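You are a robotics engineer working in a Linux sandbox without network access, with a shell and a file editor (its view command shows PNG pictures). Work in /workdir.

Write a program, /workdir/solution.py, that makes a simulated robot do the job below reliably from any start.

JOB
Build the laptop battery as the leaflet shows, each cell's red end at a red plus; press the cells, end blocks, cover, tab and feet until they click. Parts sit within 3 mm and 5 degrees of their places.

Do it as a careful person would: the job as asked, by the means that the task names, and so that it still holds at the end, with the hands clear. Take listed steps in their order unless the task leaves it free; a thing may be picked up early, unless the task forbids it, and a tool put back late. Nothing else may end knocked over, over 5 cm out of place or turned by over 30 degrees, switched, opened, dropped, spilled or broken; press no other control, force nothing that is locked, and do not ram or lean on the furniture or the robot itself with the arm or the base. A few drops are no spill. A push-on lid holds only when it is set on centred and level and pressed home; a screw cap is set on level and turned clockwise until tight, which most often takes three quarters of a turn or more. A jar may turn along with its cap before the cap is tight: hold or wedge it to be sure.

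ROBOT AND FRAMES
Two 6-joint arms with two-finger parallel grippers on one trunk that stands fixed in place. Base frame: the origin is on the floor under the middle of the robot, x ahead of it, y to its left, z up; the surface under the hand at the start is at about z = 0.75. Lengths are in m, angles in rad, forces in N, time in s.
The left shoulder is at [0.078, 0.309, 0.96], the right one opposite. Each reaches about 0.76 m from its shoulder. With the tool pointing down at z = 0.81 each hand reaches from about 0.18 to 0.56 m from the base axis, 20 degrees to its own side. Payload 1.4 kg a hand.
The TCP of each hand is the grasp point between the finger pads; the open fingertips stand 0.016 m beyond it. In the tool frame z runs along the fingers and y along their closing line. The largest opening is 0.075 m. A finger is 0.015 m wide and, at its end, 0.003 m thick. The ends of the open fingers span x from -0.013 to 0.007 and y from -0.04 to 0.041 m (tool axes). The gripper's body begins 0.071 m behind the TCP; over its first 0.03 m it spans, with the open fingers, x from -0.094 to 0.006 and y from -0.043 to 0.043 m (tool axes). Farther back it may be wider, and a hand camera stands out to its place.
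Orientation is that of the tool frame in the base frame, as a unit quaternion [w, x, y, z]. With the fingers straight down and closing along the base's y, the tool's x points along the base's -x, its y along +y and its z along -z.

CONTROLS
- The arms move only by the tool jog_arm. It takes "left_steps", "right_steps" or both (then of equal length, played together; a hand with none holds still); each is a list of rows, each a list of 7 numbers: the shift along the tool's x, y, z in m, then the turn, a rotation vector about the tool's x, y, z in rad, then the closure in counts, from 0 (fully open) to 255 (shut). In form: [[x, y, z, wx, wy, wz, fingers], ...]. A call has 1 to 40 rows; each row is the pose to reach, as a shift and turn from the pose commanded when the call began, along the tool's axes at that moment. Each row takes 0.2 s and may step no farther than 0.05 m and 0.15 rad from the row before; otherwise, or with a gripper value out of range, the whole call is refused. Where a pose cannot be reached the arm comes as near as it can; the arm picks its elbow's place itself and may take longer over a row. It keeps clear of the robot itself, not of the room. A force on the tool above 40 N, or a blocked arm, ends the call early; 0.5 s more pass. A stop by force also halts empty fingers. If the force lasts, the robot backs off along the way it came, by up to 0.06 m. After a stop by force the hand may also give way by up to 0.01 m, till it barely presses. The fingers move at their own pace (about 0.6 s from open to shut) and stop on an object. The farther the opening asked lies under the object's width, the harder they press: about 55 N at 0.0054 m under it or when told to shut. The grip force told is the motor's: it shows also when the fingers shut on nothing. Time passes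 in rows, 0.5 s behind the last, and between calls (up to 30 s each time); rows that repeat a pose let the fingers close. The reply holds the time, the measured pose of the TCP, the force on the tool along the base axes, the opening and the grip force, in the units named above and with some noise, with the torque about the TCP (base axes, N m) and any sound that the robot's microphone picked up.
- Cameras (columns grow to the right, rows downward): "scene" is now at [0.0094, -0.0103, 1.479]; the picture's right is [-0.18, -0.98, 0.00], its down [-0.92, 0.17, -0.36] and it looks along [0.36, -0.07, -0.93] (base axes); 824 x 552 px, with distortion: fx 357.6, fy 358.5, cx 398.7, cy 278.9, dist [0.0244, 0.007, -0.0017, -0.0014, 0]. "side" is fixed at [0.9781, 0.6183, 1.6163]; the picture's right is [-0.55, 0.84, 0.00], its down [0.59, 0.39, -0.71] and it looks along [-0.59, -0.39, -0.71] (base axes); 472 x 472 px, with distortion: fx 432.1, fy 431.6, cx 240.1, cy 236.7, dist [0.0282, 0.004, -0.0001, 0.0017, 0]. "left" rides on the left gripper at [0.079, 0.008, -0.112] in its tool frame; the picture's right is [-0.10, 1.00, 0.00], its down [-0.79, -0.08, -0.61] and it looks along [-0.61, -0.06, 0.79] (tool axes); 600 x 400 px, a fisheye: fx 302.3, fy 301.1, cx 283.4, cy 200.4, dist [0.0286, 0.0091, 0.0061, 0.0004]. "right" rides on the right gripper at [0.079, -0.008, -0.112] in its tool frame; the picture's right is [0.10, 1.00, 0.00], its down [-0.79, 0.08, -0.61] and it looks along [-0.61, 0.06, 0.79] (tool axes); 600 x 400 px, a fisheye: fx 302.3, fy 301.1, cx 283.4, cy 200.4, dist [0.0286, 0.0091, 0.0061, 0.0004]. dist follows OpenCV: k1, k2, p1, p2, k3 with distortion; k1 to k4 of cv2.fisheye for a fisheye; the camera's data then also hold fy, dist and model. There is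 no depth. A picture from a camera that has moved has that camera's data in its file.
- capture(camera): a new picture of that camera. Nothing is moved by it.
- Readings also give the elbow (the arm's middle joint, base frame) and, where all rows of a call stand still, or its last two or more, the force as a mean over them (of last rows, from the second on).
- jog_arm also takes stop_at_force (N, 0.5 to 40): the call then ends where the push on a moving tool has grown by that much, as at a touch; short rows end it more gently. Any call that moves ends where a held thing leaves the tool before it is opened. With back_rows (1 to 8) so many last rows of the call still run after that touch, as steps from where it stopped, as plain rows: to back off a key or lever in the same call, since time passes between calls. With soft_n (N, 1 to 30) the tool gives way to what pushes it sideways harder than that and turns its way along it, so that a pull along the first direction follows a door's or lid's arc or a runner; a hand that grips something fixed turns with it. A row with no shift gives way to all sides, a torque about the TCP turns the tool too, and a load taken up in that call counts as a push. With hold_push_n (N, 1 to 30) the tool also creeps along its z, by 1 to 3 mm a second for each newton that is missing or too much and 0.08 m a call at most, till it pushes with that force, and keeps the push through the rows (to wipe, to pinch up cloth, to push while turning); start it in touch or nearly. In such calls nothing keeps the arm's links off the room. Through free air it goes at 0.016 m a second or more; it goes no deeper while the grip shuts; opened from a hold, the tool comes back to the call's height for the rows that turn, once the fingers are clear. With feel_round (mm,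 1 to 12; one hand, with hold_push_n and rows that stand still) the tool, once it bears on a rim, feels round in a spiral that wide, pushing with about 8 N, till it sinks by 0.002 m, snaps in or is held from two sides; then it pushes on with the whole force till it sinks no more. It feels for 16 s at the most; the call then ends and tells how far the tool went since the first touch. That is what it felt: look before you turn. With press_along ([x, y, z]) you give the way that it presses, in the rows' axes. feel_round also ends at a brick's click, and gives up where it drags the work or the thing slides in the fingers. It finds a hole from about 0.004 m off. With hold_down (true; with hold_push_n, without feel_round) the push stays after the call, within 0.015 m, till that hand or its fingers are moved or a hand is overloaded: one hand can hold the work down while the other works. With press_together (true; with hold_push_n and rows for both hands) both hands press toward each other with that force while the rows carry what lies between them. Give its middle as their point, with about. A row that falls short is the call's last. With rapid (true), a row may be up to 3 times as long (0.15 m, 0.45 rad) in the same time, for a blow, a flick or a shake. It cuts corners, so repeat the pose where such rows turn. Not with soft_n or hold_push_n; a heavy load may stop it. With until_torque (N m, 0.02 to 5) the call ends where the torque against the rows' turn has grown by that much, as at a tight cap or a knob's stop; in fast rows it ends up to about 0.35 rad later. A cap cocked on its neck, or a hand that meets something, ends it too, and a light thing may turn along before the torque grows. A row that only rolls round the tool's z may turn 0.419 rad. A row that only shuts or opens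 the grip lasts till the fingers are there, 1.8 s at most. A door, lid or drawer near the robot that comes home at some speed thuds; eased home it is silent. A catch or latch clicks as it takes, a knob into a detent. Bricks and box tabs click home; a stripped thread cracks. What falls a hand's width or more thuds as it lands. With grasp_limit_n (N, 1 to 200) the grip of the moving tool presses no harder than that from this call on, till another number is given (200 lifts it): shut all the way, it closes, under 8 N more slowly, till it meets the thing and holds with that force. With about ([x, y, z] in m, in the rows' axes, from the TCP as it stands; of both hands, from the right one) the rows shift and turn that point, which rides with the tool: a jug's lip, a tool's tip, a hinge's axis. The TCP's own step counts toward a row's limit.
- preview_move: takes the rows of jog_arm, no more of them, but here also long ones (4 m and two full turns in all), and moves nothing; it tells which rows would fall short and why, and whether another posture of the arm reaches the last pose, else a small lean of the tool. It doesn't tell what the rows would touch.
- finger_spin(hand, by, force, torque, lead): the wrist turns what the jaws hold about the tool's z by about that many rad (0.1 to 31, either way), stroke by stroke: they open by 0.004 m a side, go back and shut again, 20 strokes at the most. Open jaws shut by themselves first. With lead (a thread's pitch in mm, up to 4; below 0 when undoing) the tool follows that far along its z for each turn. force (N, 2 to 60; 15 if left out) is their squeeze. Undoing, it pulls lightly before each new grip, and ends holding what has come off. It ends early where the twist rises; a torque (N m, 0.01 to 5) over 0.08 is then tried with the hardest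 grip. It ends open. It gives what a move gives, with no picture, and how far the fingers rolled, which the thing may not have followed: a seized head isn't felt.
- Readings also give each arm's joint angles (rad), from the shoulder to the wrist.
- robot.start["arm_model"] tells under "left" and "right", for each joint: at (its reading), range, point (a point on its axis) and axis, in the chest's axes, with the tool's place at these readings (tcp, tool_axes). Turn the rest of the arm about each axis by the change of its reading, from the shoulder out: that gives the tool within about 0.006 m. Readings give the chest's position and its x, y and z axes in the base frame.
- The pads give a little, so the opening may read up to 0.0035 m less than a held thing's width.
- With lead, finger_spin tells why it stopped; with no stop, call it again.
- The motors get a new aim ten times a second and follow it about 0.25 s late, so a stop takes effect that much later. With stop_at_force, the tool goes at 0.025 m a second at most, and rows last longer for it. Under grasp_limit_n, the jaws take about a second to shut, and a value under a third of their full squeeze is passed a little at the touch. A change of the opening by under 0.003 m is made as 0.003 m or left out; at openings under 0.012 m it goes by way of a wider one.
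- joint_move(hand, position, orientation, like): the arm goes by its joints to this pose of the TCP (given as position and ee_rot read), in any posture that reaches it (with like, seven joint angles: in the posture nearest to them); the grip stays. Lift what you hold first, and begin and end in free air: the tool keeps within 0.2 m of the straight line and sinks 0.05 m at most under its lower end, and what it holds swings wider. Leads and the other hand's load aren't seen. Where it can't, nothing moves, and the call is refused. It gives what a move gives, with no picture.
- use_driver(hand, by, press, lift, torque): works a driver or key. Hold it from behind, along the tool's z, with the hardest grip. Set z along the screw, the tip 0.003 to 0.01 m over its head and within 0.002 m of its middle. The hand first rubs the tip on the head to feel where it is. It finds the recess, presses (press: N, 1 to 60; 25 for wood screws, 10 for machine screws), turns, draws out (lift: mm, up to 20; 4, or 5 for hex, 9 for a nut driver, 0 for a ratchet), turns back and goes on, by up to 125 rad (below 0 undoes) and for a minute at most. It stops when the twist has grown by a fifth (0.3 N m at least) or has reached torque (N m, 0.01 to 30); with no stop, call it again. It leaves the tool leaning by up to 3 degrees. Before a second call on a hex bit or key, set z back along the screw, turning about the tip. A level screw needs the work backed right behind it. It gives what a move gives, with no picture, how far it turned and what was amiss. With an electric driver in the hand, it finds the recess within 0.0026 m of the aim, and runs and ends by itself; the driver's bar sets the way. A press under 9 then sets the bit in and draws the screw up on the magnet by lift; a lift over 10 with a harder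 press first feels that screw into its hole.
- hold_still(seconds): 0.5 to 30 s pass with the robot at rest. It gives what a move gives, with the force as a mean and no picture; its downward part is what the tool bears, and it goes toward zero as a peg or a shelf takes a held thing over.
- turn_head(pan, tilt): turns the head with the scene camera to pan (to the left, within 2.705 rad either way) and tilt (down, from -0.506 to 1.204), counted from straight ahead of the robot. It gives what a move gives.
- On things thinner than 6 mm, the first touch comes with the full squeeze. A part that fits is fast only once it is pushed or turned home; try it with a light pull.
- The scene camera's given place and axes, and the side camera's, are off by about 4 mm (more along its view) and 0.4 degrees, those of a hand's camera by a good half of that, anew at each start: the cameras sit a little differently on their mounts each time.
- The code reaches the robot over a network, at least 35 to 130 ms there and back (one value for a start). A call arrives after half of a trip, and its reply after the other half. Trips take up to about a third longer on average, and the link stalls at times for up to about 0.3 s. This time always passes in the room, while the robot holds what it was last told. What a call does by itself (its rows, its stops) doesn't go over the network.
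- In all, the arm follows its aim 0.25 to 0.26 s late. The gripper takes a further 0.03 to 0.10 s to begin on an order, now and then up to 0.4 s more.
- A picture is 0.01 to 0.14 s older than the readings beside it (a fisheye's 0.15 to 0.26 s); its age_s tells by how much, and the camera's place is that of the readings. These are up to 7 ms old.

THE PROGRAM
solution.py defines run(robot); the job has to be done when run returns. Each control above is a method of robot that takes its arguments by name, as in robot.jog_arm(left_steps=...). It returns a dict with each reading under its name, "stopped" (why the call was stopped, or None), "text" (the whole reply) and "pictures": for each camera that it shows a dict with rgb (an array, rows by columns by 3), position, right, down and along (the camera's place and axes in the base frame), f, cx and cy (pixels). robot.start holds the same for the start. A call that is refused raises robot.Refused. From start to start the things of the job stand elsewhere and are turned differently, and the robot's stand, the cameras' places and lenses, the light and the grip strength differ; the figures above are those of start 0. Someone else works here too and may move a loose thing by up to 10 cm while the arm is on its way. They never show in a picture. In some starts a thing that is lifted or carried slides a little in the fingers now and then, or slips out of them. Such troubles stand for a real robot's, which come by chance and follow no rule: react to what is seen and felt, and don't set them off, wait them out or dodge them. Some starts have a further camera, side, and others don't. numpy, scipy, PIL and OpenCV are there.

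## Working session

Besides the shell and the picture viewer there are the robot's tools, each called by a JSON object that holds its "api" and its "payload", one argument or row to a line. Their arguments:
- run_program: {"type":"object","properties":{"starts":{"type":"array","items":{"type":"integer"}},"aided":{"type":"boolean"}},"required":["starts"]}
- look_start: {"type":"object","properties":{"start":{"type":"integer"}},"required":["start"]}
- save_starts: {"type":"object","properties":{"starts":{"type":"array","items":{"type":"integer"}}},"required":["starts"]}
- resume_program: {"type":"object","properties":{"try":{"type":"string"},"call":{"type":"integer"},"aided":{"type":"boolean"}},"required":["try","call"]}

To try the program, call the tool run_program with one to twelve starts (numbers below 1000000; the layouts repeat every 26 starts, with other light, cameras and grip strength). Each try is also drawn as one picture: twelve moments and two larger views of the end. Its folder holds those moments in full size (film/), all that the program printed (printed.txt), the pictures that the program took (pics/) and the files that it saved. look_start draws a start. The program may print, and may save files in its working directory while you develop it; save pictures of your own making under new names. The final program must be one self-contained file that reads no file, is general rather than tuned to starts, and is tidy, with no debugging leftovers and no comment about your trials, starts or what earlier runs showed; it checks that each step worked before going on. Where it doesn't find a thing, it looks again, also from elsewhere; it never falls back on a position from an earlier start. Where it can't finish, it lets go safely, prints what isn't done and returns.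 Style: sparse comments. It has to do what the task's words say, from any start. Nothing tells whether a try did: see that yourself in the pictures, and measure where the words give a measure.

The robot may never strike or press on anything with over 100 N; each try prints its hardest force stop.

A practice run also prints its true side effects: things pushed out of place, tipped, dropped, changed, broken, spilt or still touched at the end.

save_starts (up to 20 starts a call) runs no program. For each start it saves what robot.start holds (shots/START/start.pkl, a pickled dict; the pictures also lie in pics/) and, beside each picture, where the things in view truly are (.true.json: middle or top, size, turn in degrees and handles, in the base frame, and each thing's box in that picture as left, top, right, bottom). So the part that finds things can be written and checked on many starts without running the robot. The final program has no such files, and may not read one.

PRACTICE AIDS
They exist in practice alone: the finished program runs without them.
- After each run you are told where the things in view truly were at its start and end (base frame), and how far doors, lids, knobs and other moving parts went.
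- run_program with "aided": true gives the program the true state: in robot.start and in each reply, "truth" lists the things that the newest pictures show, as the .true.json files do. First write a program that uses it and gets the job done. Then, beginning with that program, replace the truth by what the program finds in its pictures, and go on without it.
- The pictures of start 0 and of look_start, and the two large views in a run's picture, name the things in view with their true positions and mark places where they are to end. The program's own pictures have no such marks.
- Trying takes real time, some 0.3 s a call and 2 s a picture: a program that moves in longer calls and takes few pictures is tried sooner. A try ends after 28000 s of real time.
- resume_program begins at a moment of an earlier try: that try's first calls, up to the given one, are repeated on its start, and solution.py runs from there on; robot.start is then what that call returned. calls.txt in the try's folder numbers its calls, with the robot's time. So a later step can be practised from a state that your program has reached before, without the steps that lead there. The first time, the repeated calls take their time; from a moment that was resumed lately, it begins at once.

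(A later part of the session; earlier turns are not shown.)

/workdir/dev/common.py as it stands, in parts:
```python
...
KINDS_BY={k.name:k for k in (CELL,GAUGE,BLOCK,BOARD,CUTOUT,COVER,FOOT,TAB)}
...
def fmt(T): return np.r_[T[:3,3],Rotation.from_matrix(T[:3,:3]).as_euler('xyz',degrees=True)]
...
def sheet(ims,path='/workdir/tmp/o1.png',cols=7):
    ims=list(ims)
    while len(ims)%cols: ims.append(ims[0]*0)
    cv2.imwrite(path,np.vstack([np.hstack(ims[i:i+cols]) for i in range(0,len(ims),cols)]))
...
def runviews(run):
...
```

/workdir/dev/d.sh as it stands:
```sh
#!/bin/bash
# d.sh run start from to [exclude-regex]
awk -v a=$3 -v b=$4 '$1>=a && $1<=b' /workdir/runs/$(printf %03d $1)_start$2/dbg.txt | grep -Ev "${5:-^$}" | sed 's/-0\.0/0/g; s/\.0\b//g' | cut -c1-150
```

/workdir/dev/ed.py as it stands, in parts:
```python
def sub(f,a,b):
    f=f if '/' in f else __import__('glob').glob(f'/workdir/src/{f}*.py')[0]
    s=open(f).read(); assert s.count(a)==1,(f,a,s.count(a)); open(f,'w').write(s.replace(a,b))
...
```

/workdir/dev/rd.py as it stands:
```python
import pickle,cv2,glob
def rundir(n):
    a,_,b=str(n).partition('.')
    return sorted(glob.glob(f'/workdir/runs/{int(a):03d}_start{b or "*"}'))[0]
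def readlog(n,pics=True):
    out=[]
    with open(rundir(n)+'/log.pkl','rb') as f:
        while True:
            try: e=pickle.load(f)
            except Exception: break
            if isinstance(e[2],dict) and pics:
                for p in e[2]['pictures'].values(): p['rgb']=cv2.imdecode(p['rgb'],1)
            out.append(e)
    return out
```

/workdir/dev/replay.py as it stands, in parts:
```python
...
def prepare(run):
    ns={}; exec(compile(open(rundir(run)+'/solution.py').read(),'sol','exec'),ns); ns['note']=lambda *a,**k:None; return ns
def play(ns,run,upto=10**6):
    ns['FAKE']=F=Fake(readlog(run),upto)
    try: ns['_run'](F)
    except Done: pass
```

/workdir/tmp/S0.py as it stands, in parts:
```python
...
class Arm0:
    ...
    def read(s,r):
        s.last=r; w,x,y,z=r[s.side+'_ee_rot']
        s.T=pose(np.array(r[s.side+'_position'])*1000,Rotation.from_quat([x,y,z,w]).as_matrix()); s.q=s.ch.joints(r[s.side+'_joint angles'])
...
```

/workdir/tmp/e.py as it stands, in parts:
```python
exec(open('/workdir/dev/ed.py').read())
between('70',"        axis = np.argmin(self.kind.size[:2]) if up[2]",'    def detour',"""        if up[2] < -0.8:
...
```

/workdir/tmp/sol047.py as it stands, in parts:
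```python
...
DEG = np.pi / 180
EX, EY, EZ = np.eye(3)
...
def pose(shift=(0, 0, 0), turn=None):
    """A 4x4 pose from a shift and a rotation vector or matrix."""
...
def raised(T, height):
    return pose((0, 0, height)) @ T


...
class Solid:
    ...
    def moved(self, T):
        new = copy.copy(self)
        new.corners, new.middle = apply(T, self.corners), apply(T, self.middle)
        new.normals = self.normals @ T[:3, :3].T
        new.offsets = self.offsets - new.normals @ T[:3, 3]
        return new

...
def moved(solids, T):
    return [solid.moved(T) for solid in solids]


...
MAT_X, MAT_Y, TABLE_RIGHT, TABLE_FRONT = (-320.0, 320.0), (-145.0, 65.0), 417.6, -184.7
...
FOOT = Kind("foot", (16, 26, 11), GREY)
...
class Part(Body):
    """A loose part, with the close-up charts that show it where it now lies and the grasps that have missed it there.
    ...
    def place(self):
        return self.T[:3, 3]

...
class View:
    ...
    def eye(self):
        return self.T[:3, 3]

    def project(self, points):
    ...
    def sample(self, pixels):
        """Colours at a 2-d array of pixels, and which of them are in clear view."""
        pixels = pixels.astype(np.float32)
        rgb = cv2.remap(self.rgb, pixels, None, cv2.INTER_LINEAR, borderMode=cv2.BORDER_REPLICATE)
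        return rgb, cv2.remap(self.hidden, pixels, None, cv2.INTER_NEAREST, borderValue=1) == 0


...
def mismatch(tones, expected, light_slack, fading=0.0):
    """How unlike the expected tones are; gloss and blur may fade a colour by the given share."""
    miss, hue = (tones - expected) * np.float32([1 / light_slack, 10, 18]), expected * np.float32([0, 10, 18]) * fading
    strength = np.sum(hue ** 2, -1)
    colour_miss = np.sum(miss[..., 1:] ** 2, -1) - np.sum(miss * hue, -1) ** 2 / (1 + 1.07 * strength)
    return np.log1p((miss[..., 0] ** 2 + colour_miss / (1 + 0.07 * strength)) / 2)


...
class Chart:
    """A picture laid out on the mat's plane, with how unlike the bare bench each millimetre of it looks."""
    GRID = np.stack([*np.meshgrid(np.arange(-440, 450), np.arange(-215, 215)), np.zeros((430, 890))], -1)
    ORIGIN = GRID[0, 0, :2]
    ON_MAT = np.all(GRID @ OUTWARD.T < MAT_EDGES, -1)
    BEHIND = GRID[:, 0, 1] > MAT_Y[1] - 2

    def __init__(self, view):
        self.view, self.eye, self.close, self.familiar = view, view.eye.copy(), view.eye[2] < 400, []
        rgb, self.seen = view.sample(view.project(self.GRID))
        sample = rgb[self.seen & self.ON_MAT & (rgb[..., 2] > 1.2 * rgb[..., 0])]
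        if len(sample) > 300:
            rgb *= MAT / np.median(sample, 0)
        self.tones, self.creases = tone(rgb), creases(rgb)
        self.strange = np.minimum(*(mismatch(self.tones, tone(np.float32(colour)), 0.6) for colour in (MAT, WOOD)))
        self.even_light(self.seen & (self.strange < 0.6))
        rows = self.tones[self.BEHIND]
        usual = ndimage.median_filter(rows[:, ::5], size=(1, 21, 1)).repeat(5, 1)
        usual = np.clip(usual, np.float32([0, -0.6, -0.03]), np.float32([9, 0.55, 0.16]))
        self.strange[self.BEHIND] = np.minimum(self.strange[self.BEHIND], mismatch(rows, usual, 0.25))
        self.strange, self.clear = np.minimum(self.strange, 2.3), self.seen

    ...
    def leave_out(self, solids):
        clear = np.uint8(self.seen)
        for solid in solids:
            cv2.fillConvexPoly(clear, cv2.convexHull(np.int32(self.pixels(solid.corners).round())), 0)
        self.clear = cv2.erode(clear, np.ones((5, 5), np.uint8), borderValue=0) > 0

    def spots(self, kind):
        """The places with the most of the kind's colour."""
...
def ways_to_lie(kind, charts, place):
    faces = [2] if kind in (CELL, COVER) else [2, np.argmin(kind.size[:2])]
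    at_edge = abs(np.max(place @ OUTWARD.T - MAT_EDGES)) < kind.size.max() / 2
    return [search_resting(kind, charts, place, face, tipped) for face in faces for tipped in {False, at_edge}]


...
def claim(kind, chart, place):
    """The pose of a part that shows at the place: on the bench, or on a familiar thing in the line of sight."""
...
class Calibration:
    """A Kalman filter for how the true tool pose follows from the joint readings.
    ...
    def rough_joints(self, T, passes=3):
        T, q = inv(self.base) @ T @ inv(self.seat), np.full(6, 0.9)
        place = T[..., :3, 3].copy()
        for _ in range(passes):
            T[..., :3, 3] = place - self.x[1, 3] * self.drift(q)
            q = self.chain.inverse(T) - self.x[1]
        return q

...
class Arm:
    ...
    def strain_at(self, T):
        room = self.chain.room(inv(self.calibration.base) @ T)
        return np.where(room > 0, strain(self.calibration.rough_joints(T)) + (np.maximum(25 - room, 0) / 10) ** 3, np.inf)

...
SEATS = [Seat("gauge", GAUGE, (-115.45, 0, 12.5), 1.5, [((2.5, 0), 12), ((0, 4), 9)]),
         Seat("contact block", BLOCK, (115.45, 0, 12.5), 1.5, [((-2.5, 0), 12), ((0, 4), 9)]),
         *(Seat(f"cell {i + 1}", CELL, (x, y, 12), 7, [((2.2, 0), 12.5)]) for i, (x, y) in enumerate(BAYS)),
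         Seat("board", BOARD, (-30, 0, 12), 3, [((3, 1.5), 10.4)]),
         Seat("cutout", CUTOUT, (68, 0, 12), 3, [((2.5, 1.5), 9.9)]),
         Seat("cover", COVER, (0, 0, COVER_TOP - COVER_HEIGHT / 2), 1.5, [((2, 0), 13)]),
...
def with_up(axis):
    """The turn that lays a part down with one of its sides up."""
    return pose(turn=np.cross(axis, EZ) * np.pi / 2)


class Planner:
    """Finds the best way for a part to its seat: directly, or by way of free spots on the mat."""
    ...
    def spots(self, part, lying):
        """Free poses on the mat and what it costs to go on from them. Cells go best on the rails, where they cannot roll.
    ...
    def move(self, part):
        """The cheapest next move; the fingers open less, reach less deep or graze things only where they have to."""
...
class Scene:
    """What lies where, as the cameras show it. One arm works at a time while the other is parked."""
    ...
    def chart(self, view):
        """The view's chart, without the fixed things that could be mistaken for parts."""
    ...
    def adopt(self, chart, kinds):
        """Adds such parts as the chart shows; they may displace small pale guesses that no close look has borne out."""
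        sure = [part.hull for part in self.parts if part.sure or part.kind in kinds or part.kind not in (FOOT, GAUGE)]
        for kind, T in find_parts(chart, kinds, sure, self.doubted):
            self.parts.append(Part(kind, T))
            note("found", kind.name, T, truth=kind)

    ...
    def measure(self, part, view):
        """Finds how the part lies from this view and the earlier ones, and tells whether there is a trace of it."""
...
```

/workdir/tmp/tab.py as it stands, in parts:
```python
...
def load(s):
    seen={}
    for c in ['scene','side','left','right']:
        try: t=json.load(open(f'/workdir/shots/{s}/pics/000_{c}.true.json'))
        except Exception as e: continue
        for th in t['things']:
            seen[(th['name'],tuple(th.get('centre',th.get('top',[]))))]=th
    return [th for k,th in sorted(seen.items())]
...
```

```bash
cd /workdir && cat dev/common.py | head -70; cat > tmp/g2.py <<'E'
exec(open('/workdir/dev/common.py').read())
ims=[]
for r in ['47.112','47.113','47.114','47.123','47.127','47.134']:
    V=runviews(r); n=min(V); v=V[n]
    G=Chart.GRID[260:350,300:880]
    rgb,seen=v.sample(v.project(G)); ims.append(cv2.resize(rgb[::-1,:,::-1].clip(0,255).astype(np.uint8),None,fx=2,fy=2))
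cv2.imwrite('/workdir/tmp/o1.png',np.vstack(ims))
E
python3 tmp/g2.py
```

```text
import sys,glob,pickle,time; sys.path+=['/workdir/dev','/workdir/tmp']
for _f in sorted(glob.glob('/workdir/src/*.py')): exec(compile(open(_f).read(),_f,'exec'))
from truth import load,inwork,workframe
from rd import readlog,rundir
np.set_printoptions(suppress=True,precision=2,linewidth=200)
KINDS_BY={k.name:k for k in (CELL,GAUGE,BLOCK,BOARD,CUTOUT,COVER,FOOT,TAB)}
FR={s:(M0,M,vT) for s,M0,M,vT in pickle.load(open('/workdir/tmp/frames.pkl','rb'))}
def start(s): return pickle.load(open(f'/workdir/shots/{s}/start.pkl','rb'))
def fmt(T): return np.r_[T[:3,3],Rotation.from_matrix(T[:3,:3]).as_euler('xyz',degrees=True)]
def draw(view,solids,others=(),k=2,col=(0,255,255),im=None):
    if im is None: im=cv2.resize((255*(np.clip(view.rgb[:,:,::-1],0,255)/255)**.75).astype(np.uint8),None,fx=k,fy=k,interpolation=cv2.INTER_CUBIC)
    o=Outline(view,list(solids),list(others),np.zeros(3),np.zeros((6,6)),1.0)
    for p in o.pixels:
        x,y=np.round((p+.5)*k-.5).astype(int); im[y,x]=col
    return im
HV=pickle.load(open('/workdir/tmp/handviews.pkl','rb'))
def views(s):
    st=start(s); M0,M,vT=FR[s]; out={}
    out['scene']=View(st['pictures']['scene'],vT)
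    hide=[]
    for cam in ('left','right'):
        T,tool,sc,n=HV[s,cam]
        hide+=moved(hand_solids(75),tool)
        if n>300:
            v=View(st['pictures'][cam],T); v.hide(moved(hand_solids(75)[:5],tool),6); out[cam]=v
    out['scene'].hide(hide,4)
    return out
def trueparts(s):
    return [(KINDS_BY[n],pose(c,EZ*y*DEG),t) for n,c,y,t in inwork(load(s),FR[s][0]) if n!='shell']
def loadviews(run):
    out=[]
    with open(rundir(run)+'/views.pkl','rb') as f:
        while True:
            try: tag,d,extra=pickle.load(f)
            except Exception: break
            v=View.__new__(View); v.__dict__=d; v.rgb=v.rgb.astype(np.float32); out.append((tag,v,extra))
    return out
def closeup(v,c,r=30,n=200,tag='',solids=None):
    z=unit(c-v.eye); x=unit(EX-z*z[0]); y=np.cross(z,x); g=np.linspace(-r,r,n)
    im=cv2.remap(v.rgb,v.project(c+g[None,:,None]*x+g[:,None,None]*y).astype(np.float32),None,cv2.INTER_CUBIC)[...,::-1].clip(0,255).astype(np.uint8).copy()
    for s in solids or []:
        for e in s.edges_from(v.eye):
            d=e-v.eye; p=np.c_[d@x,d@y]/(d@z)[:,None]*norm(c-v.eye); p=((p/r+1)/2*(n-1)*16).round().astype(int); cv2.line(im,tuple(p[0]),tuple(p[1]),(255,0,255),1,cv2.LINE_AA,4)
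    cv2.putText(im,tag,(2,12),0,.42,(0,0,0),3); cv2.putText(im,tag,(2,12),0,.42,(255,255,255)); return im
def sheet(ims,path='/workdir/tmp/o1.png',cols=7):
    ims=list(ims)
    while len(ims)%cols: ims.append(ims[0]*0)
    cv2.imwrite(path,np.vstack([np.hstack(ims[i:i+cols]) for i in range(0,len(ims),cols)]))
def note(*a,**k): pass
def runviews(run):
    L=readlog(run); out={}
    with open(rundir(run)+'/vposes.pkl','rb') as f:
        while True:
            try: n,T,h=pickle.load(f)
            except Exception: break
            v=View(list(L[n][2]['pictures'].values())[0],T); v.hidden=np.unpackbits(h)[:v.hidden.size].reshape(v.hidden.shape); out[n]=v
    return out
```

View /workdir/tmp/o1.png

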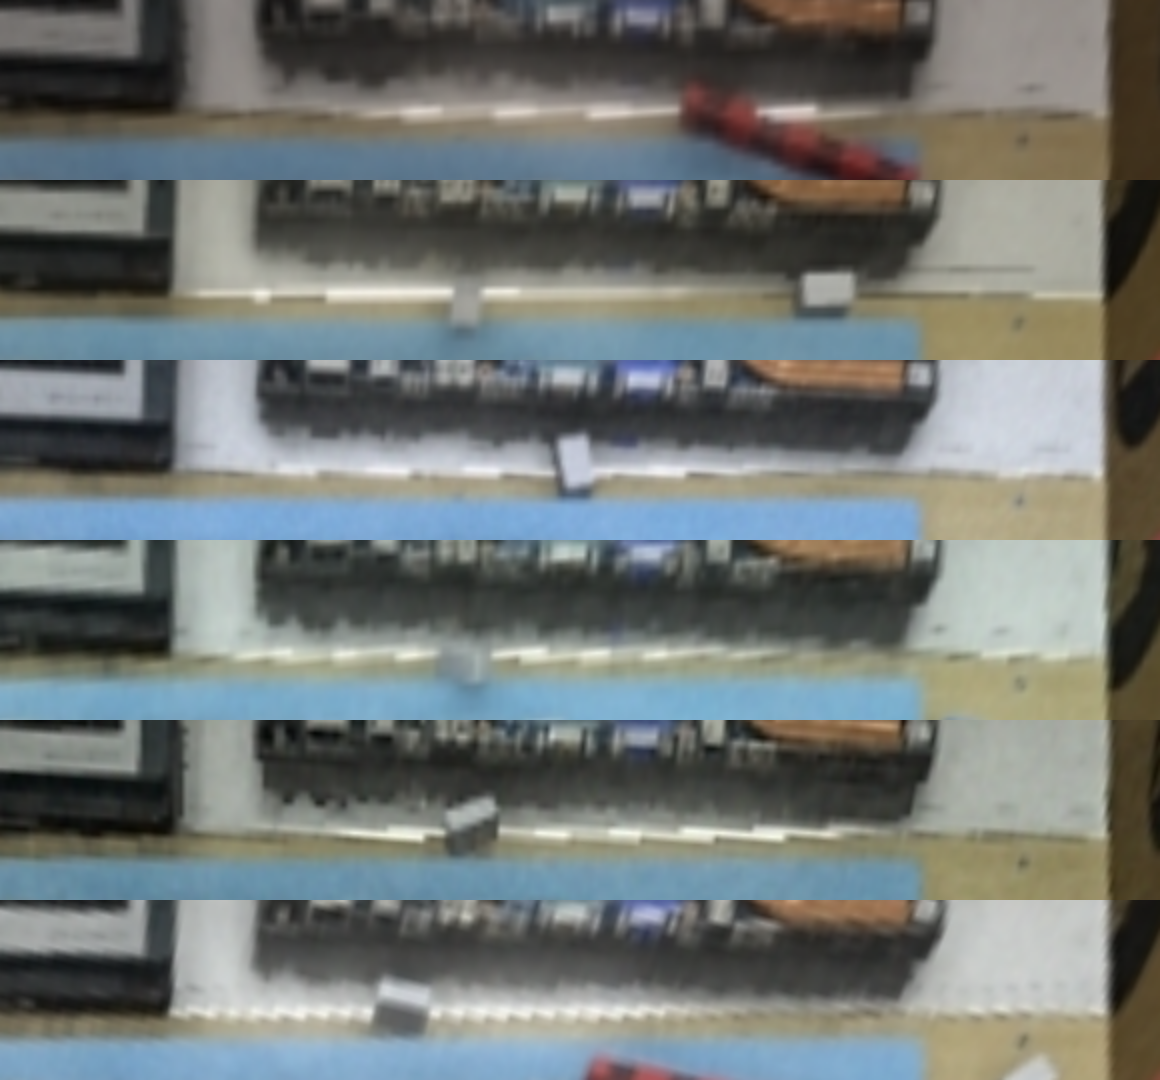

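```bash
cd /workdir && cat dev/dry.py dev/replay.py dev/build.py dev/ed.py; cat tmp/g1.py | head -30
```

```text
# dry.py: runs the dev build's replay offline, to see that it reaches the live moment
import os,sys
os.makedirs('/workdir/tmp/dry',exist_ok=True); os.chdir('/workdir/tmp/dry')
ns={}; exec(compile(open('/workdir/solution.py').read(),'solution.py','exec'),ns)
class Done(BaseException): pass
class R:
    start={}
    class Refused(Exception): pass
    def __getattr__(s,n): raise Done
try: ns['run'](R())
except Done: print('ok')
os.system('tail -%s dbg.txt'%(sys.argv[1] if len(sys.argv)>1 else 3))
# replay a logged run offline through the solution that made it: ns=prepare(run); patch ns; play(ns,run,upto)
import sys,os; sys.path+=['/workdir/dev']
from rd import readlog,rundir
class Done(BaseException): pass
class Fake:
    class Refused(Exception): pass
    def __init__(s,L,upto): s.L=L; s.n=0; s.start=L[0][2]; s.upto=min(upto,len(L)-1)
    def __getattr__(s,name):
        def call(**kw):
            s.n+=1
            if s.n>s.upto: raise Done
            assert s.L[s.n][0]==name,('differs',s.n)
            r=s.L[s.n][2]
            if isinstance(r,str): raise s.Refused(r)
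            return r
        return call
def prepare(run):
    ns={}; exec(compile(open(rundir(run)+'/solution.py').read(),'sol','exec'),ns); ns['note']=lambda *a,**k:None; return ns
def play(ns,run,upto=10**6):
    ns['FAKE']=F=Fake(readlog(run),upto)
    try: ns['_run'](F)
    except Done: pass
import sys,glob,re
src=''.join(open(f).read().rstrip('\n')+'\n\n\n' for f in sorted(glob.glob('/workdir/src/*.py'))).rstrip('\n')+'\n'
if 'final' in sys.argv:
    src=''.join(l for l in src.splitlines(True) if not(l.strip().startswith('note(') or l.rstrip().endswith('# dbg')))
else:
    src+=open('/workdir/dev/logwrap.py').read()+'\n'+'\n'.join(sys.argv[1:])+'\n'
compile(src,'s','exec'); open('/workdir/solution.py','w').write(src); print(len(src.splitlines()),'lines')
def sub(f,a,b):
    f=f if '/' in f else __import__('glob').glob(f'/workdir/src/{f}*.py')[0]
    s=open(f).read(); assert s.count(a)==1,(f,a,s.count(a)); open(f,'w').write(s.replace(a,b))
def between(f,a,b,new):
    f=f if '/' in f else __import__('glob').glob(f'/workdir/src/{f}*.py')[0]
    s=open(f).read(); assert s.count(a)==1,(f,a,s.count(a)); i=s.index(a); j=s.index(b,i+len(a)) if b else len(s); open(f,'w').write(s[:i]+new+s[j:])
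import glob,re,sys
for f in sorted(glob.glob(f'runs/{sys.argv[1]}_*/dbg.txt')):
    w=0;e=None
    for l in open(f):
        a=l.split()
        if a[1]=='=====': seat=' '.join(a[2:])
        if a[1]=='plan': arm=a[2][0]
        if a[1]=='width': w=float(a[2])
        if a[1]=='eased' and w>62: e=(a[0],re.findall(r'\[(.*?)\]',l)[1])
        if a[1]=='in' and e:
            if float(e[1].split()[2])<-1.2: print(f[5:16],seat,arm,e,l.strip())
            e=None
```

```bash
cd /workdir && cat > tmp/st.py <<'E'
# state(run,upto): the Job of a logged run at that call, with its classes swapped for the current sources'
exec(open('/workdir/dev/common.py').read())
import replay,os
def state(run,upto):
    f=f'/workdir/tmp/state_{run}_{upto}.pkl'
    if not os.path.exists(f):
        ns=replay.prepare(run); jobs=[]; J=ns['Job']; i0=J.__init__
        def init(s,r): i0(s,r); jobs.append(s)
        J.__init__=init; replay.play(ns,run,upto); sc=jobs[0].scene
        d=dict(arms=[dict(q=a.q,heading=a.heading,mount=a.mount,parked=a.parked,stand=a.calibration.stand,x=a.calibration.x,P=a.calibration.P) for a in sc.arms],
               parts=[(p.kind.name,p.T,p.sure) for p in sc.parts],bT=sc.battery.T,wanted=[k.name for k in sc.wanted])
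        pickle.dump(d,open(f,'wb'))
    d=pickle.load(open(f,'rb'))
    class R: start=readlog(run)[0][2]
    S=Scene(R)
    for a,s in zip(S.arms,d['arms']):
        a.calibration=Calibration(a.chain,np.eye(4))
        for k in ('stand','x','P'): setattr(a.calibration,k,s.pop(k))
        a.__dict__.update(s)
    for n,T,sure in d['parts']: S.parts.append(Part(KINDS_BY[n],T)); S.parts[-1].sure=sure
    S.battery.T=d['bT']; S.wanted=[KINDS_BY[n] for n in d['wanted']]
    for seat in SEATS[:len(SEATS)-len(S.wanted)]: S.battery.model=S.battery.model+moved(seat.kind.solids,seat.T)
    return S
def leanof(T): return np.degrees(np.arccos(-T[2,2]))
E
cat > tmp/g3.py <<'E'
exec(open('/workdir/tmp/st.py').read())
S=state('47.134',406); V=runviews('47.134')
S.parts=[p for p in S.parts if p.kind is not FOOT]
p=Part(FOOT,pose((-14,88,-4))); S.parts.append(p)
print(S.measure(p,V[407]),p.sure,fmt(p.T))
for f in ways_to_lie(FOOT,p.charts,np.array([-14,88,-4.])): print(fmt(f.T),f.score,f.count)
c=S.chart(V[413]); print(c.spots(FOOT)[:6])
for f in ways_to_lie(FOOT,[c],np.array([-14,88,-4.])): print(fmt(f.T),f.score,f.count)
p.T=pose((-14.4,88.3,-2),EZ*(13+90)*DEG)@with_up(EX)
m=Planner(S,SEATS[-2]).move(p); print(m and (m.arm.side,m.cost,fmt(m.take),leanof(m.take),m.gap,m.width))
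print([a.calibration.stand[:3,3] for a in S.arms])
E
python3 tmp/g3.py
```

```text
Trouble: something is in the way of the right hand
True True [ -16.4   88.3   -2.1 -159.   -89.    60.9]
[-11.7  90.8  -4.5   0.    0.  -97.4] 133.76718640393563 469.8512608125893
[-16.6  88.2  -2.   81.8 -90.    0. ] 318.0133949429402 501.484564413119
[array([-46.4,  78.8,   5. ]), array([-175.5,  -34.4,    5. ]), array([-268.8,  -34.4,    5. ]), array([-268.8,   23.2,    5. ]), array([-286.7,    7.3,    5. ]), array([-280.7, -107.9,    5. ])]
[-19.3  94.8  -4.5   0.    0.   75. ] 100.97874045652796 510.7070859486747
[-16.5  89.4  -2.   78.7 -90.    0. ] 95.62845787477669 490.003559103338
('left', np.float64(6.297311671670274), array([-12.7,  75.9,   9.7, 180. ,  42. , -83. ]), np.float64(42.0), 10.0, np.float64(26.0))
[array([ 200.3, -562.8,  200. ]), array([-381.5, -416.2,  200. ])]
```

```bash
cd /workdir && cat > tmp/g4.py <<'E'
exec(open('/workdir/dev/common.py').read())
import re
# false foot claims in first head views, once the found parts are left out
for d in sorted(glob.glob('/workdir/runs/047_*')):
    r='47.'+d.split('start')[1]; V=runviews(r); v=V[min(V)]
    class R: start=readlog(r)[0][2]
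    S=Scene(R); c=S.chart(v); S.adopt(c,S.wanted)
    feet=[p.place[:2].round() for p in S.parts if p.kind is FOOT]
    c.leave_out([p.hull for p in S.parts]); o=''
    for p in c.spots(FOOT)[:3]:
        f=claim(FOOT,c,p); o+=f' {f.T[:2,3].round()} {f.score/max(f.count,FOOT.areas.sum()/5):.2f}'
    print(r,*feet,'| false',o,flush=True)
E
python3 tmp/g4.py
python3 - <<'E'
exec(open('/workdir/dev/ed.py').read())
sub('55',"""    BEHIND = GRID[:, 0, 1] > MAT_Y[1] - 2
""","""    BEHIND, BETWEEN_LAPTOPS = GRID[:, 0, 1] > MAT_Y[1] - 2, np.s_[287:355, 382:430]
""")
sub('55',"""        self.strange[self.BEHIND] = np.minimum(self.strange[self.BEHIND], mismatch(rows, usual, 0.25))
""","""        for region, expected in ((self.BEHIND, usual), (self.BETWEEN_LAPTOPS, np.median(self.tones[self.BETWEEN_LAPTOPS], 0))):
            self.strange[region] = np.minimum(self.strange[region], mismatch(self.tones[region], expected, 0.25))
""")
E
python3 tmp/g4.py; python3 tmp/g3.py
```

```text
47.112 [ 230. -154.] [225. -28.] | false  [-271. -106.] 0.06 [-257. -119.] 0.07 [-277.   15.] 0.07
47.113 [273.  80.] [92. 70.] | false  [-182.   15.] 0.04 [-181.   15.] 0.04 [-187.  -47.] 0.13
47.114 [167.  10.] [147.  84.] | false  [-278.   28.] 0.06 [351. -34.] 0.05 [323.  49.] -0.27
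47.115 [ 155. -170.] [262. -56.] | false  [-277.   15.] 0.01 [-277.   16.] 0.00 [323.  11.] -0.23
47.116 [ 387. -100.] [379. -22.] | false  [-275.   31.] 0.23 [-275.   31.] 0.23 [316.  21.] 0.10
47.122 [ 164. -173.] [258.  -3.] | false  [-290.   31.] 0.08 [-176.   15.] -0.06 [-176.   15.] -0.06
47.123 [282. -40.] [91. 69.] | false  [-273.   14.] 0.16 [-275.  -43.] 0.14 [335.  34.] 0.19
47.125 [ 204. -141.] [356. -21.] | false  [-281.   15.] -0.01 [-189.   30.] 0.16 [-274. -100.] -0.03
47.126 [372. -76.] [318.  72.] | false  [-275. -101.] -0.08 [-187.   12.] 0.17 [-273. -101.] -0.08
47.127 [380.  -7.] [95. 82.] | false  [-187.  -99.] 0.21 [-175.   12.] 0.14 [ 323. -126.] 0.19
47.134 [375.  45.] [61. 81.] | false  [-282.   15.] -0.00 [-268.   36.] 0.10 [323.  49.] -0.16
47.136 [ 275. -138.] [233.  -3.] | false  [-278.   15.] 0.04 [-275.   15.] 0.04 [-174.  -46.] 0.17
47.112 [ 230. -154.] [225. -28.] | false  [-271. -106.] 0.06 [-257. -119.] 0.07 [-277.   15.] 0.07
47.113 [273.  80.] [92. 70.] | false  [-182.   15.] 0.04 [-181.   15.] 0.04 [-187.  -47.] 0.13
47.114 [167.  10.] [147.  84.] | false  [-278.   28.] 0.06 [351. -34.] 0.05 [323.  49.] -0.27
47.115 [ 155. -170.] [262. -56.] | false  [-277.   15.] 0.01 [-277.   16.] 0.00 [323.  11.] -0.23
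47.116 [ 387. -100.] [379. -22.] | false  [-275.   31.] 0.23 [-275.   31.] 0.23 [316.  21.] 0.10
47.122 [ 164. -173.] [258.  -3.] | false  [-290.   31.] 0.08 [-176.   15.] -0.06 [-176.   15.] -0.06
47.123 [282. -40.] [91. 69.] | false  [-273.   14.] 0.16 [-275.  -43.] 0.14 [335.  34.] 0.19
47.125 [ 204. -141.] [356. -21.] | false  [-281.   15.] -0.01 [-189.   30.] 0.16 [-274. -100.] -0.03
47.126 [372. -76.] [318.  72.] | false  [-275. -101.] -0.08 [-187.   12.] 0.17 [-273. -101.] -0.08
47.127 [380.  -7.] [95. 82.] | false  [-187.  -99.] 0.21 [-175.   12.] 0.14 [ 323. -126.] 0.19
47.134 [375.  45.] [61. 81.] | false  [-282.   15.] -0.00 [-268.   36.] 0.10 [323.  49.] -0.16
47.136 [ 275. -138.] [233.  -3.] | false  [-278.   15.] 0.04 [-275.   15.] 0.04 [-174.  -46.] 0.17
True True [ -16.35   88.33   -2.12 -166.81  -89.14   68.06]
[-11.4   90.52  -4.5    0.     0.    81.84] 108.45217277740522 472.7700292233307
[-16.38  88.25  -2.    80.44 -90.     0.  ] 290.6785888316808 503.4325259884667
[array([-175.46,  -34.43,    5.  ]), array([-268.81,  -34.43,    5.  ]), array([-268.81,   23.17,    5.  ]), array([-286.69,    7.28,    5.  ]), array([-280.73, -107.92,    5.  ]), array([-286.69,  -50.32,    5.  ])]
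[-14.54  92.93  -4.5    0.     0.   -96.47] 25.71351219662681 496.5089351835951
[-15.49  88.41  -2.    78.6  -90.     0.  ] 49.348552703022065 489.94909577719073
('left', np.float64(6.297311671670274), array([-12.72,  75.89,   9.74, 180.  ,  42.  , -83.  ]), np.float64(42.0), 10.0, np.float64(26.0))
[array([ 200.33, -562.85,  200.  ]), array([-381.48, -416.21,  200.  ])]<sys>:0: UserWarning: Gimbal lock detected. Setting third angle to zero since it is not possible to uniquely determine all angles.
```

```bash
cd /workdir && cat > tmp/g3.py <<'E'
exec(open('/workdir/tmp/st.py').read())
S=state('47.134',406); V=runviews('47.134'); ims=[]
for n in (407,409,413,416):
    S.parts=[p for p in S.parts if p.kind is not FOOT]
    c=S.chart(V[n]); print(n,[p[:2].round() for p in c.spots(FOOT)[:6]])
    S.adopt(c,[FOOT]); print([fmt(p.T) for p in S.parts if p.kind is FOOT])
    rgb,_=V[n].sample(V[n].project(Chart.GRID[270:340,360:470]))
    ims.append(np.vstack([cv2.resize(np.uint8(x[::-1].clip(0,255)),None,fx=3,fy=3) for x in (rgb[...,::-1],np.dstack([c.strange[270:340,360:470]*110]*3))]))
sheet(ims,cols=4)
E
python3 tmp/g3.py 2>&1 | grep -v Gimbal
```

```text
407 [array([-55.,  78.]), array([299.,  52.]), array([299.,  17.]), array([-17.,  90.]), array([299.,  -6.]), array([ 30., -19.])]
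[]
409 [array([-13.,  88.]), array([304., -84.]), array([304., -28.]), array([ 304., -132.]), array([346., 128.]), array([12., -3.])]
[]
413 [array([-175.,  -34.]), array([-269.,  -34.]), array([-269.,   23.]), array([-287.,    7.]), array([-281., -108.]), array([-287.,  -50.])]
[array([-180.63,  -43.07,    5.5 ,    0.  ,    0.  ,  -83.68])]
416 [array([-56.,  74.]), array([308., -97.]), array([310., -66.]), array([308., -43.]), array([ 308., -123.]), array([16., -8.])]
[]
```

View /workdir/tmp/o1.png

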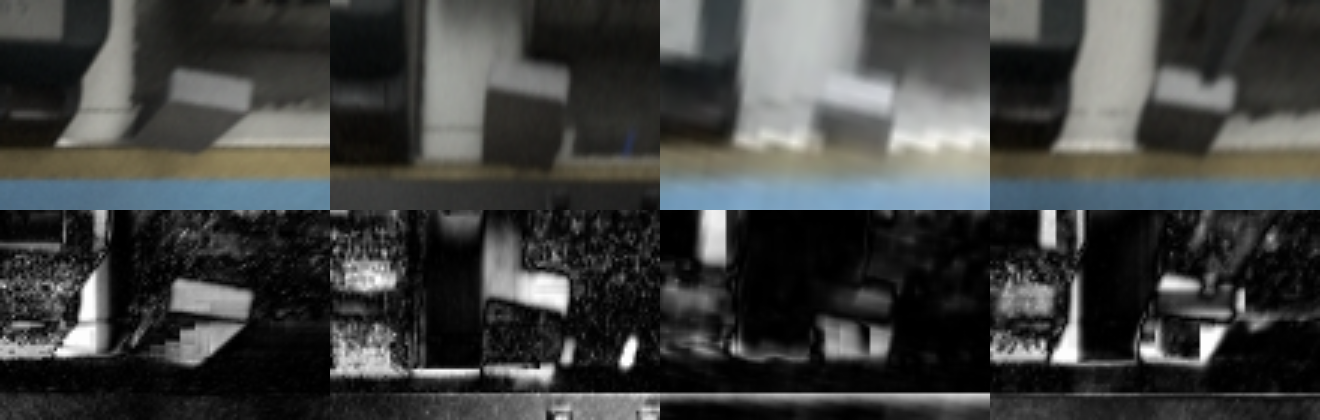

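```bash
cd /workdir && grep -H TROUBLE runs/047_*/dbg.txt | grep -v "no way" | cut -c6-130
```

```text
047_start113/dbg.txt:212 TROUBLE the left arm stopped short: stopped in row 1 (left hand): the held thing left the tool; the 
047_start115/dbg.txt:216 TROUBLE the cell is not under the fingers 
047_start115/dbg.txt:236 TROUBLE the grasp of the cell failed 
047_start122/dbg.txt:77 TROUBLE the right arm stopped short: stopped in row 4 (right hand): the held thing left the tool; the
047_start122/dbg.txt:282 TROUBLE the left arm stopped short: stopped in row 4 (left hand): the held thing left the tool; the 
047_start123/dbg.txt:43 TROUBLE the right hand cannot reach 
047_start123/dbg.txt:101 TROUBLE the right arm stopped short: stopped in row 5 (right hand): the held thing left the tool; th
047_start123/dbg.txt:153 TROUBLE the contact block does not go in 
047_start123/dbg.txt:564 TROUBLE the grasp of the foot failed 
047_start125/dbg.txt:175 TROUBLE the left arm stopped short: stopped in row 4 (left hand): the held thing left the tool; the 
047_start125/dbg.txt:443 TROUBLE something is in the way of the right hand 
047_start127/dbg.txt:46 TROUBLE the gauge is not under the fingers 
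047_start127/dbg.txt:237 TROUBLE the cell is not under the fingers 
047_start127/dbg.txt:424 TROUBLE the right hand cannot reach 
047_start127/dbg.txt:440 TROUBLE the right hand cannot reach 
047_start127/dbg.txt:462 TROUBLE the right hand cannot reach 
047_start127/dbg.txt:478 TROUBLE the right hand cannot reach 
047_start134/dbg.txt:260 TROUBLE something is in the way of the right hand 
047_start136/dbg.txt:206 TROUBLE the cell is not under the fingers 
047_start136/dbg.txt:231 TROUBLE the grasp of the cell failed 
```

```bash
cd /workdir && dev/d.sh 47 127 408 510 "shell|touch|press|look|found|head"; echo; dev/d.sh 47 123 30 50 "shell|touch|press|found|head"
```

```text
410 measure foot -0.26 False [-285.8 14.3 5.5 0 0 -89.3] TRUE [-81.8 0.3 30] y0 t0
416 measure foot -0.17 False [-183 -41.2 5.5 0 0 89.3] TRUE [-81.8 0.3 30] y0 t0
418 measure foot 0.41 True [94.9 82.1 -2 114.2 -90 0] TRUE [96 82.1 -2] y31 t90
418 refine foot 0.53/83 True [94.9 82.1 -2.2 -151.8 -88.5 85.3] TRUE [96 82.1 -2] y31 t90
420 measure foot 0.45 True [94.8 82.2 -2 113.4 -90 0] TRUE [96 82.1 -2] y31 t90
420 refine foot 0.51/91 True [94.9 82.7 -2 -62.9 -89.9 -4.7] TRUE [96 82.1 -2] y31 t90
420 plan right 20.62 False take [101.1 70.6 10.4 172 39.8 -72.7] leave [103.5 -115 20.5 180 40 0] 
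424 TROUBLE the right hand cannot reach 
434 measure foot 0.43 True [95.1 82.3 -2 112.7 -90 0] TRUE [96 82.1 -2] y31 t90
434 refine foot 0.52/82 True [95.1 82.5 -2.1 -161.5 -88.8 94.1] TRUE [96 82.1 -2] y31 t90
436 measure foot 0.49 True [95.1 82.5 -2 112.7 -90 0] TRUE [96 82.1 -2] y31 t90
436 refine foot 0.50/93 True [95.1 82.8 -2.1 -68.3 -89.7 0.2] TRUE [96 82.1 -2] y31 t90
436 plan right 20.48 False take [101.3 70.6 10.3 171.8 39.8 -73.3] leave [103.5 -115 20.5 180 40 0] 
440 TROUBLE the right hand cannot reach 
456 measure foot 0.47 True [94.4 81.8 -2 111.2 -90 0] TRUE [96 82.1 -2] y31 t90
456 refine foot 0.51/91 True [94.7 82 -2.1 -159.1 -88.6 91.1] TRUE [96 82.1 -2] y31 t90
458 measure foot 0.52 True [94.5 82.1 -2 112.4 -90 0] TRUE [96 82.1 -2] y31 t90
458 refine foot 0.49/92 True [94.9 82.5 -2 -88.6 -89.6 20.9] TRUE [96 82.1 -2] y31 t90
458 plan right 20.95 False take [101.2 70.4 10.4 171.7 39.7 -73.1] leave [103.5 -115 20.5 180 40 0] 
462 TROUBLE the right hand cannot reach 
472 measure foot 0.35 True [94.6 81.7 -2 112 -90 0] TRUE [96 82.1 -2] y31 t90
472 refine foot 0.50/89 True [94.8 81.9 -2.1 -155.7 -88.5 87.6] TRUE [96 82.1 -2] y31 t90
474 measure foot 0.40 True [94.6 82.1 -2 111.7 -90 0] TRUE [96 82.1 -2] y31 t90
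474 refine foot 0.48/90 True [95 82.6 -2 -60.5 -89.6 -7.9] TRUE [96 82.1 -2] y31 t90
474 plan right 16.40 False take [100.5 71.6 8.8 171.7 39.9 -73.7] leave [102.3 -115 19 180 40 0] 
478 TROUBLE the right hand cannot reach 
492 measure foot -0.28 False [-276.1 14.3 5.5 0 0 -89.1] TRUE [-81.8 0.3 30] y0 t0
505 measure foot -0.83 False [407 171.5 -2 152.5 -90 0] TRUE [96 82.1 -2] y31 t90

30 look r 0.32/232 0.76/13 [0.5 -0.2 0.1 0 0 0] 
30 hold 0.31/42 [0.1 0.2 0 0 -1.6 0] 19.00 
35 look r 0.67/354 0.71/662 [1.2 2 -0.5 0.2 -0.3 0] 
35 hold 0.37/115 [-0.7 -0.2 -0.5 0 -1.4 -0.2] 19.00 
35 hold 0.39/117 [0.3 -0.4 -2.5 -0.1 -1.2 -0.3] 19.00 
39 look r 0.69/282 0.73/670 [0.8 -0.5 -0.9 -0.1 0 -0.1] 
39 hold 0.36/130 [-0.5 0.2 -0.3 0 -2.7 0.1] 19.00 
39 hold 0.35/135 [0.1 0 -1.7 0 -2.9 0.1] 19.00 
41 read [-0.2 4.1 3.9 0.9 0.5 -0.4] 
42 look r 0.62/214 0.72/578 [0.7 -2.6 -2.6 -0.3 -0.1 0] 
42 hold 0.29/125 [-1.1 -0.1 -0.6 -0.1 -2.9 0] 19.00 
42 hold 0.31/124 [-0.7 -0.2 -1.6 -0.1 -3.4 0] 19.00 
42 eased in [1 1] [0 1.7 2.9 3.5 0.4 -0.4] [] [-115.5 1.9 16.9 3.5 0.4 -0.4] TRUE [-115.8 0.1 16] y0 t5
43 TROUBLE the right hand cannot reach 
47 look r 0.60/332 0.48/170 [-0.4 -0.9 -1.2 -0.1 -0.1 0.1] 
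47 hold 0.33/146 [0.8 0.1 0.2 0 -0.6 0.1] 19.00 
47 hold 0.45/114 [1.4 0 0.7 0 3.6 0.1] 19.00 
48 set down [0.6 -1.6 1.2 -0.4 0.1 -0.1] 
```

```bash
cd /workdir && cat src/20_kin.py; dev/d.sh 47 127 505 600 "shell|touch|press|look|head|False" | head -30; cat > tmp/g5.py <<'E'
exec(open('/workdir/tmp/st.py').read())
S=state('47.127',423); a=S.arms[0]; print(a.calibration.x[1])
T=pose((101.1,70.6,10.4),Rotation.from_euler('xyz',(172,39.8,-72.7),degrees=True).as_matrix())
for h in (0,22,45,60,80):
    print(h,[a.calibration.rough_joints(raised(T,h),n)[2].round(3) for n in (1,2,3,4,6,8,12)],a.strain_at(raised(T,h)))
E
python3 tmp/g5.py
```

```text
# ---------------------------------------------------------------- kinematics

UPPER_ARM, FOREARM, FOREARM_BEND, WRIST_LINK = 264.0, np.hypot(60, 245), np.arctan2(60, 245), 74.0
WRIST_TO_TCP = np.array([44.0, 0, 166.2])
HAND_BALLS, BALL_RADII = np.array([(-41, 0, -62), (-24, 0, -16), (88, 0, -117)]), np.array([82, 63, 26])
JOINT_LOW = np.array([-2.5, -1.535, 0.30, -1.535, -1.535, -2.059])
JOINT_HIGH = np.array([2.5, 2.059, 3.054, 1.535, 1.535, 2.059])


class Chain:
    """One arm's kinematics in the base frame; the left arm's joints are mirrored onto the right's."""

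    def __init__(self, side):
        self.sign = 1 if side == "right" else -1
        self.root = np.array([60.0, -300.0 * self.sign, 960.0])

    def joints(self, reading):
        a, s = reading, self.sign
        return np.array([s * a[0], a[1], a[3], a[4], s * (a[5] - np.pi / 2), s * a[6]])

    def frames(self, q):
        links = (self.root, (20, 0, 0), (0, 0, UPPER_ARM), (-60, 0, 245), (0, 0, WRIST_LINK), (0, 0, 0))
        T, points, axes = np.eye(4), [], []
        for link, axis, angle in zip(links, (EZ, EY, EY, EY, EX, EZ), q):
            T = T @ pose(link, axis * angle)
            points.append(T[:3, 3])
            axes.append(T[:3, :3] @ axis)
        return T @ pose(WRIST_TO_TCP), np.array(points), np.array(axes)

    def forward(self, q):
        return self.frames(q)[0]

    def jacobian(self, q):
        T, points, axes = self.frames(q)
        return np.vstack([np.cross(axes, T[:3, 3] - points).T, axes.T])

    def room(self, T):
        """How far the hand stays from the robot's platform and shoulder, for one pose or a stack of them."""
        x, y, z = np.moveaxis(HAND_BALLS @ np.swapaxes(T[..., :3, :3], -1, -2) + T[..., None, :3, 3], -1, 0)
        platform = np.stack([x - 153, np.abs(y) - 423, z - 842], -1)
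        shoulder = np.stack([np.hypot(x - self.root[0], y - self.root[1]) - 51, z - 980], -1)
        return np.min(np.minimum(norm(np.maximum(platform, 0)), norm(np.maximum(shoulder, 0))) - BALL_RADII, -1)

    def inverse(self, T):
        """Joint angles for one pose or a stack of them; NaN where the arm is too short."""
        R = T[..., :3, :3]
        wrist = T[..., :3, 3] - R @ WRIST_TO_TCP - self.root
        q1 = np.arctan2(wrist[..., 1], wrist[..., 0])
        c, s = np.cos(q1)[..., None], np.sin(q1)[..., None]
        ahead, aside = c * R[..., 0, :] + s * R[..., 1, :], c * R[..., 1, :] - s * R[..., 0, :]
        pitch = np.arctan2(ahead[..., 2], R[..., 2, 2]) % (2 * np.pi)
        out = np.hypot(wrist[..., 0], wrist[..., 1]) - 20 - WRIST_LINK * np.sin(pitch)
        up = wrist[..., 2] - WRIST_LINK * np.cos(pitch)
        cosine = (out ** 2 + up ** 2 - UPPER_ARM ** 2 - FOREARM ** 2) / (2 * UPPER_ARM * FOREARM)
        bend = np.arccos(np.where(np.abs(cosine) <= 1, cosine, np.nan))
        q2 = np.arctan2(out, up) - np.arctan2(FOREARM * np.sin(bend), UPPER_ARM + FOREARM * np.cos(bend))
        q3 = bend + FOREARM_BEND
        q5 = -np.arcsin(np.clip(aside[..., 2], -1, 1))
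        return np.stack([q1, q2, q3, pitch - q2 - q3, q5, np.arctan2(aside[..., 0], aside[..., 1])], -1)


515 found foot [95.3 82 -2 114.1 -90 0] TRUE [96 82.1 -2] y31 t90
517 measure foot 0.47 True [95.8 82.3 -2 111.6 -90 0] TRUE [96 82.1 -2] y31 t90
517 refine foot 0.54/85 True [95.9 82.4 -2.1 178.4 -88.8 113.1] TRUE [96 82.1 -2] y31 t90
519 measure foot 0.62 True [95.7 82.6 -2 110.4 -90 0] TRUE [96 82.1 -2] y31 t90
519 refine foot 0.51/91 True [95.4 82.7 -2.1 160.8 -89.4 130] TRUE [96 82.1 -2] y31 t90
522 refine foot 0.60/47 True [96.1 81.9 -2.3 162.5 -89 129.2] TRUE [96 82.1 -2] y31 t90
523 landed [-2.2 0.2 3.2 0.4 0.1 0.3] 
525 landed [-5.7 4.7 12.6 1.8 0.7 0.2] 
527 landed [0.1 0.7 1.8 0.3 0.2 -0.1] 
528 width 25.00 26.00 6.00 
529 hold 0.00/0 [0 0 0 0 0 0] 25.00 
535 set down [0.7 -3.4 -0.5 -0.7 -0.4 -0.3] 
541 measure foot 1.14 True [130.6 -118.2 8 0.4 -90 0] TRUE [129.6 -119.6 8] y89 t90
541 refine foot 0.67/114 True [130.6 -118.1 7.8 65.9 -89.5 -66] TRUE [129.6 -119.6 8] y89 t90
543 measure foot 1.17 True [130.7 -118.2 8 -0.1 -90 0] TRUE [129.6 -119.6 8] y89 t90
543 refine foot 0.65/91 True [130.6 -118.4 7.8 -65.7 -89.6 65] TRUE [129.6 -119.6 8] y89 t90
550 refine foot 0.53/91 True [130.9 -117.9 7.5 -125 -89.7 124.7] TRUE [129.6 -119.6 8] y89 t90
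551 landed [-0.2 0.5 0.6 0.1 0 0] 
552 width 25.00 26.00 16.00 
553 hold 0.36/69 [-0.8 0 0 -0.1 -0.9 0.1] 25.00 
559 set down [-1.1 -1.1 -1 -0.3 0 -0.1] 
565 measure foot 1.10 True [88.6 -116.5 5.5 0 0 120.9] TRUE [87.6 -116.9 5] y-61 t0
565 refine foot 0.53/124 True [88.9 -116.5 5.4 1.1 0.6 120.4] TRUE [87.6 -116.9 5] y-61 t0
565 plan left 0.80 True take [83.9 -119.3 19.4 -179.2 38.9 -149.1] leave [82.7 -6.9 45 -179.9 40 -90.1] 
568 refine foot 0.43/102 True [89.1 -116.3 5.2 0.9 0.7 120.1] TRUE [87.6 -116.9 5] y-61 t0
569 landed [-0.8 -0.1 -0.2 0.1 0.1 0.2] 
570 width 15.00 16.00 16.00 
571 hold 0.40/53 [-0.3 0 0 0 0.1 0] 15.00 
577 read [0.2 0.5 -0.1 0 -0.1 -0.1] 
578 eased in [1 1] [0.4 0.5 -0.2 0.1 -0.1 -0.1] [] [83 -0.6 30.9 0 0.1 179.8] TRUE [82.6 -2.1 31] y0 t1
Trouble: the gauge is not under the fingers
Trouble: the cell is not under the fingers
[-0.   0.   0.   0.1  0.  -0. ]
0 [np.float64(0.746), np.float64(0.697), np.float64(0.68), np.float64(0.674), np.float64(0.671), np.float64(0.671), np.float64(0.67)] 1.0792621575287515
22 [np.float64(0.723), np.float64(0.663), np.float64(0.641), np.float64(0.633), np.float64(0.628), np.float64(0.628), np.float64(0.627)] 1.3205153034793
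45 [np.float64(0.68), np.float64(0.597), np.float64(0.56), np.float64(0.542), np.float64(0.529), np.float64(0.525), np.float64(0.524)] 1.8890678247329882
60 [np.float64(0.639), np.float64(0.525), np.float64(0.459), np.float64(0.408), np.float64(nan), np.float64(nan), np.float64(nan)] inf
80 [np.float64(0.56), np.float64(0.305), np.float64(nan), np.float64(nan), np.float64(nan), np.float64(nan), np.float64(nan)] inf
```

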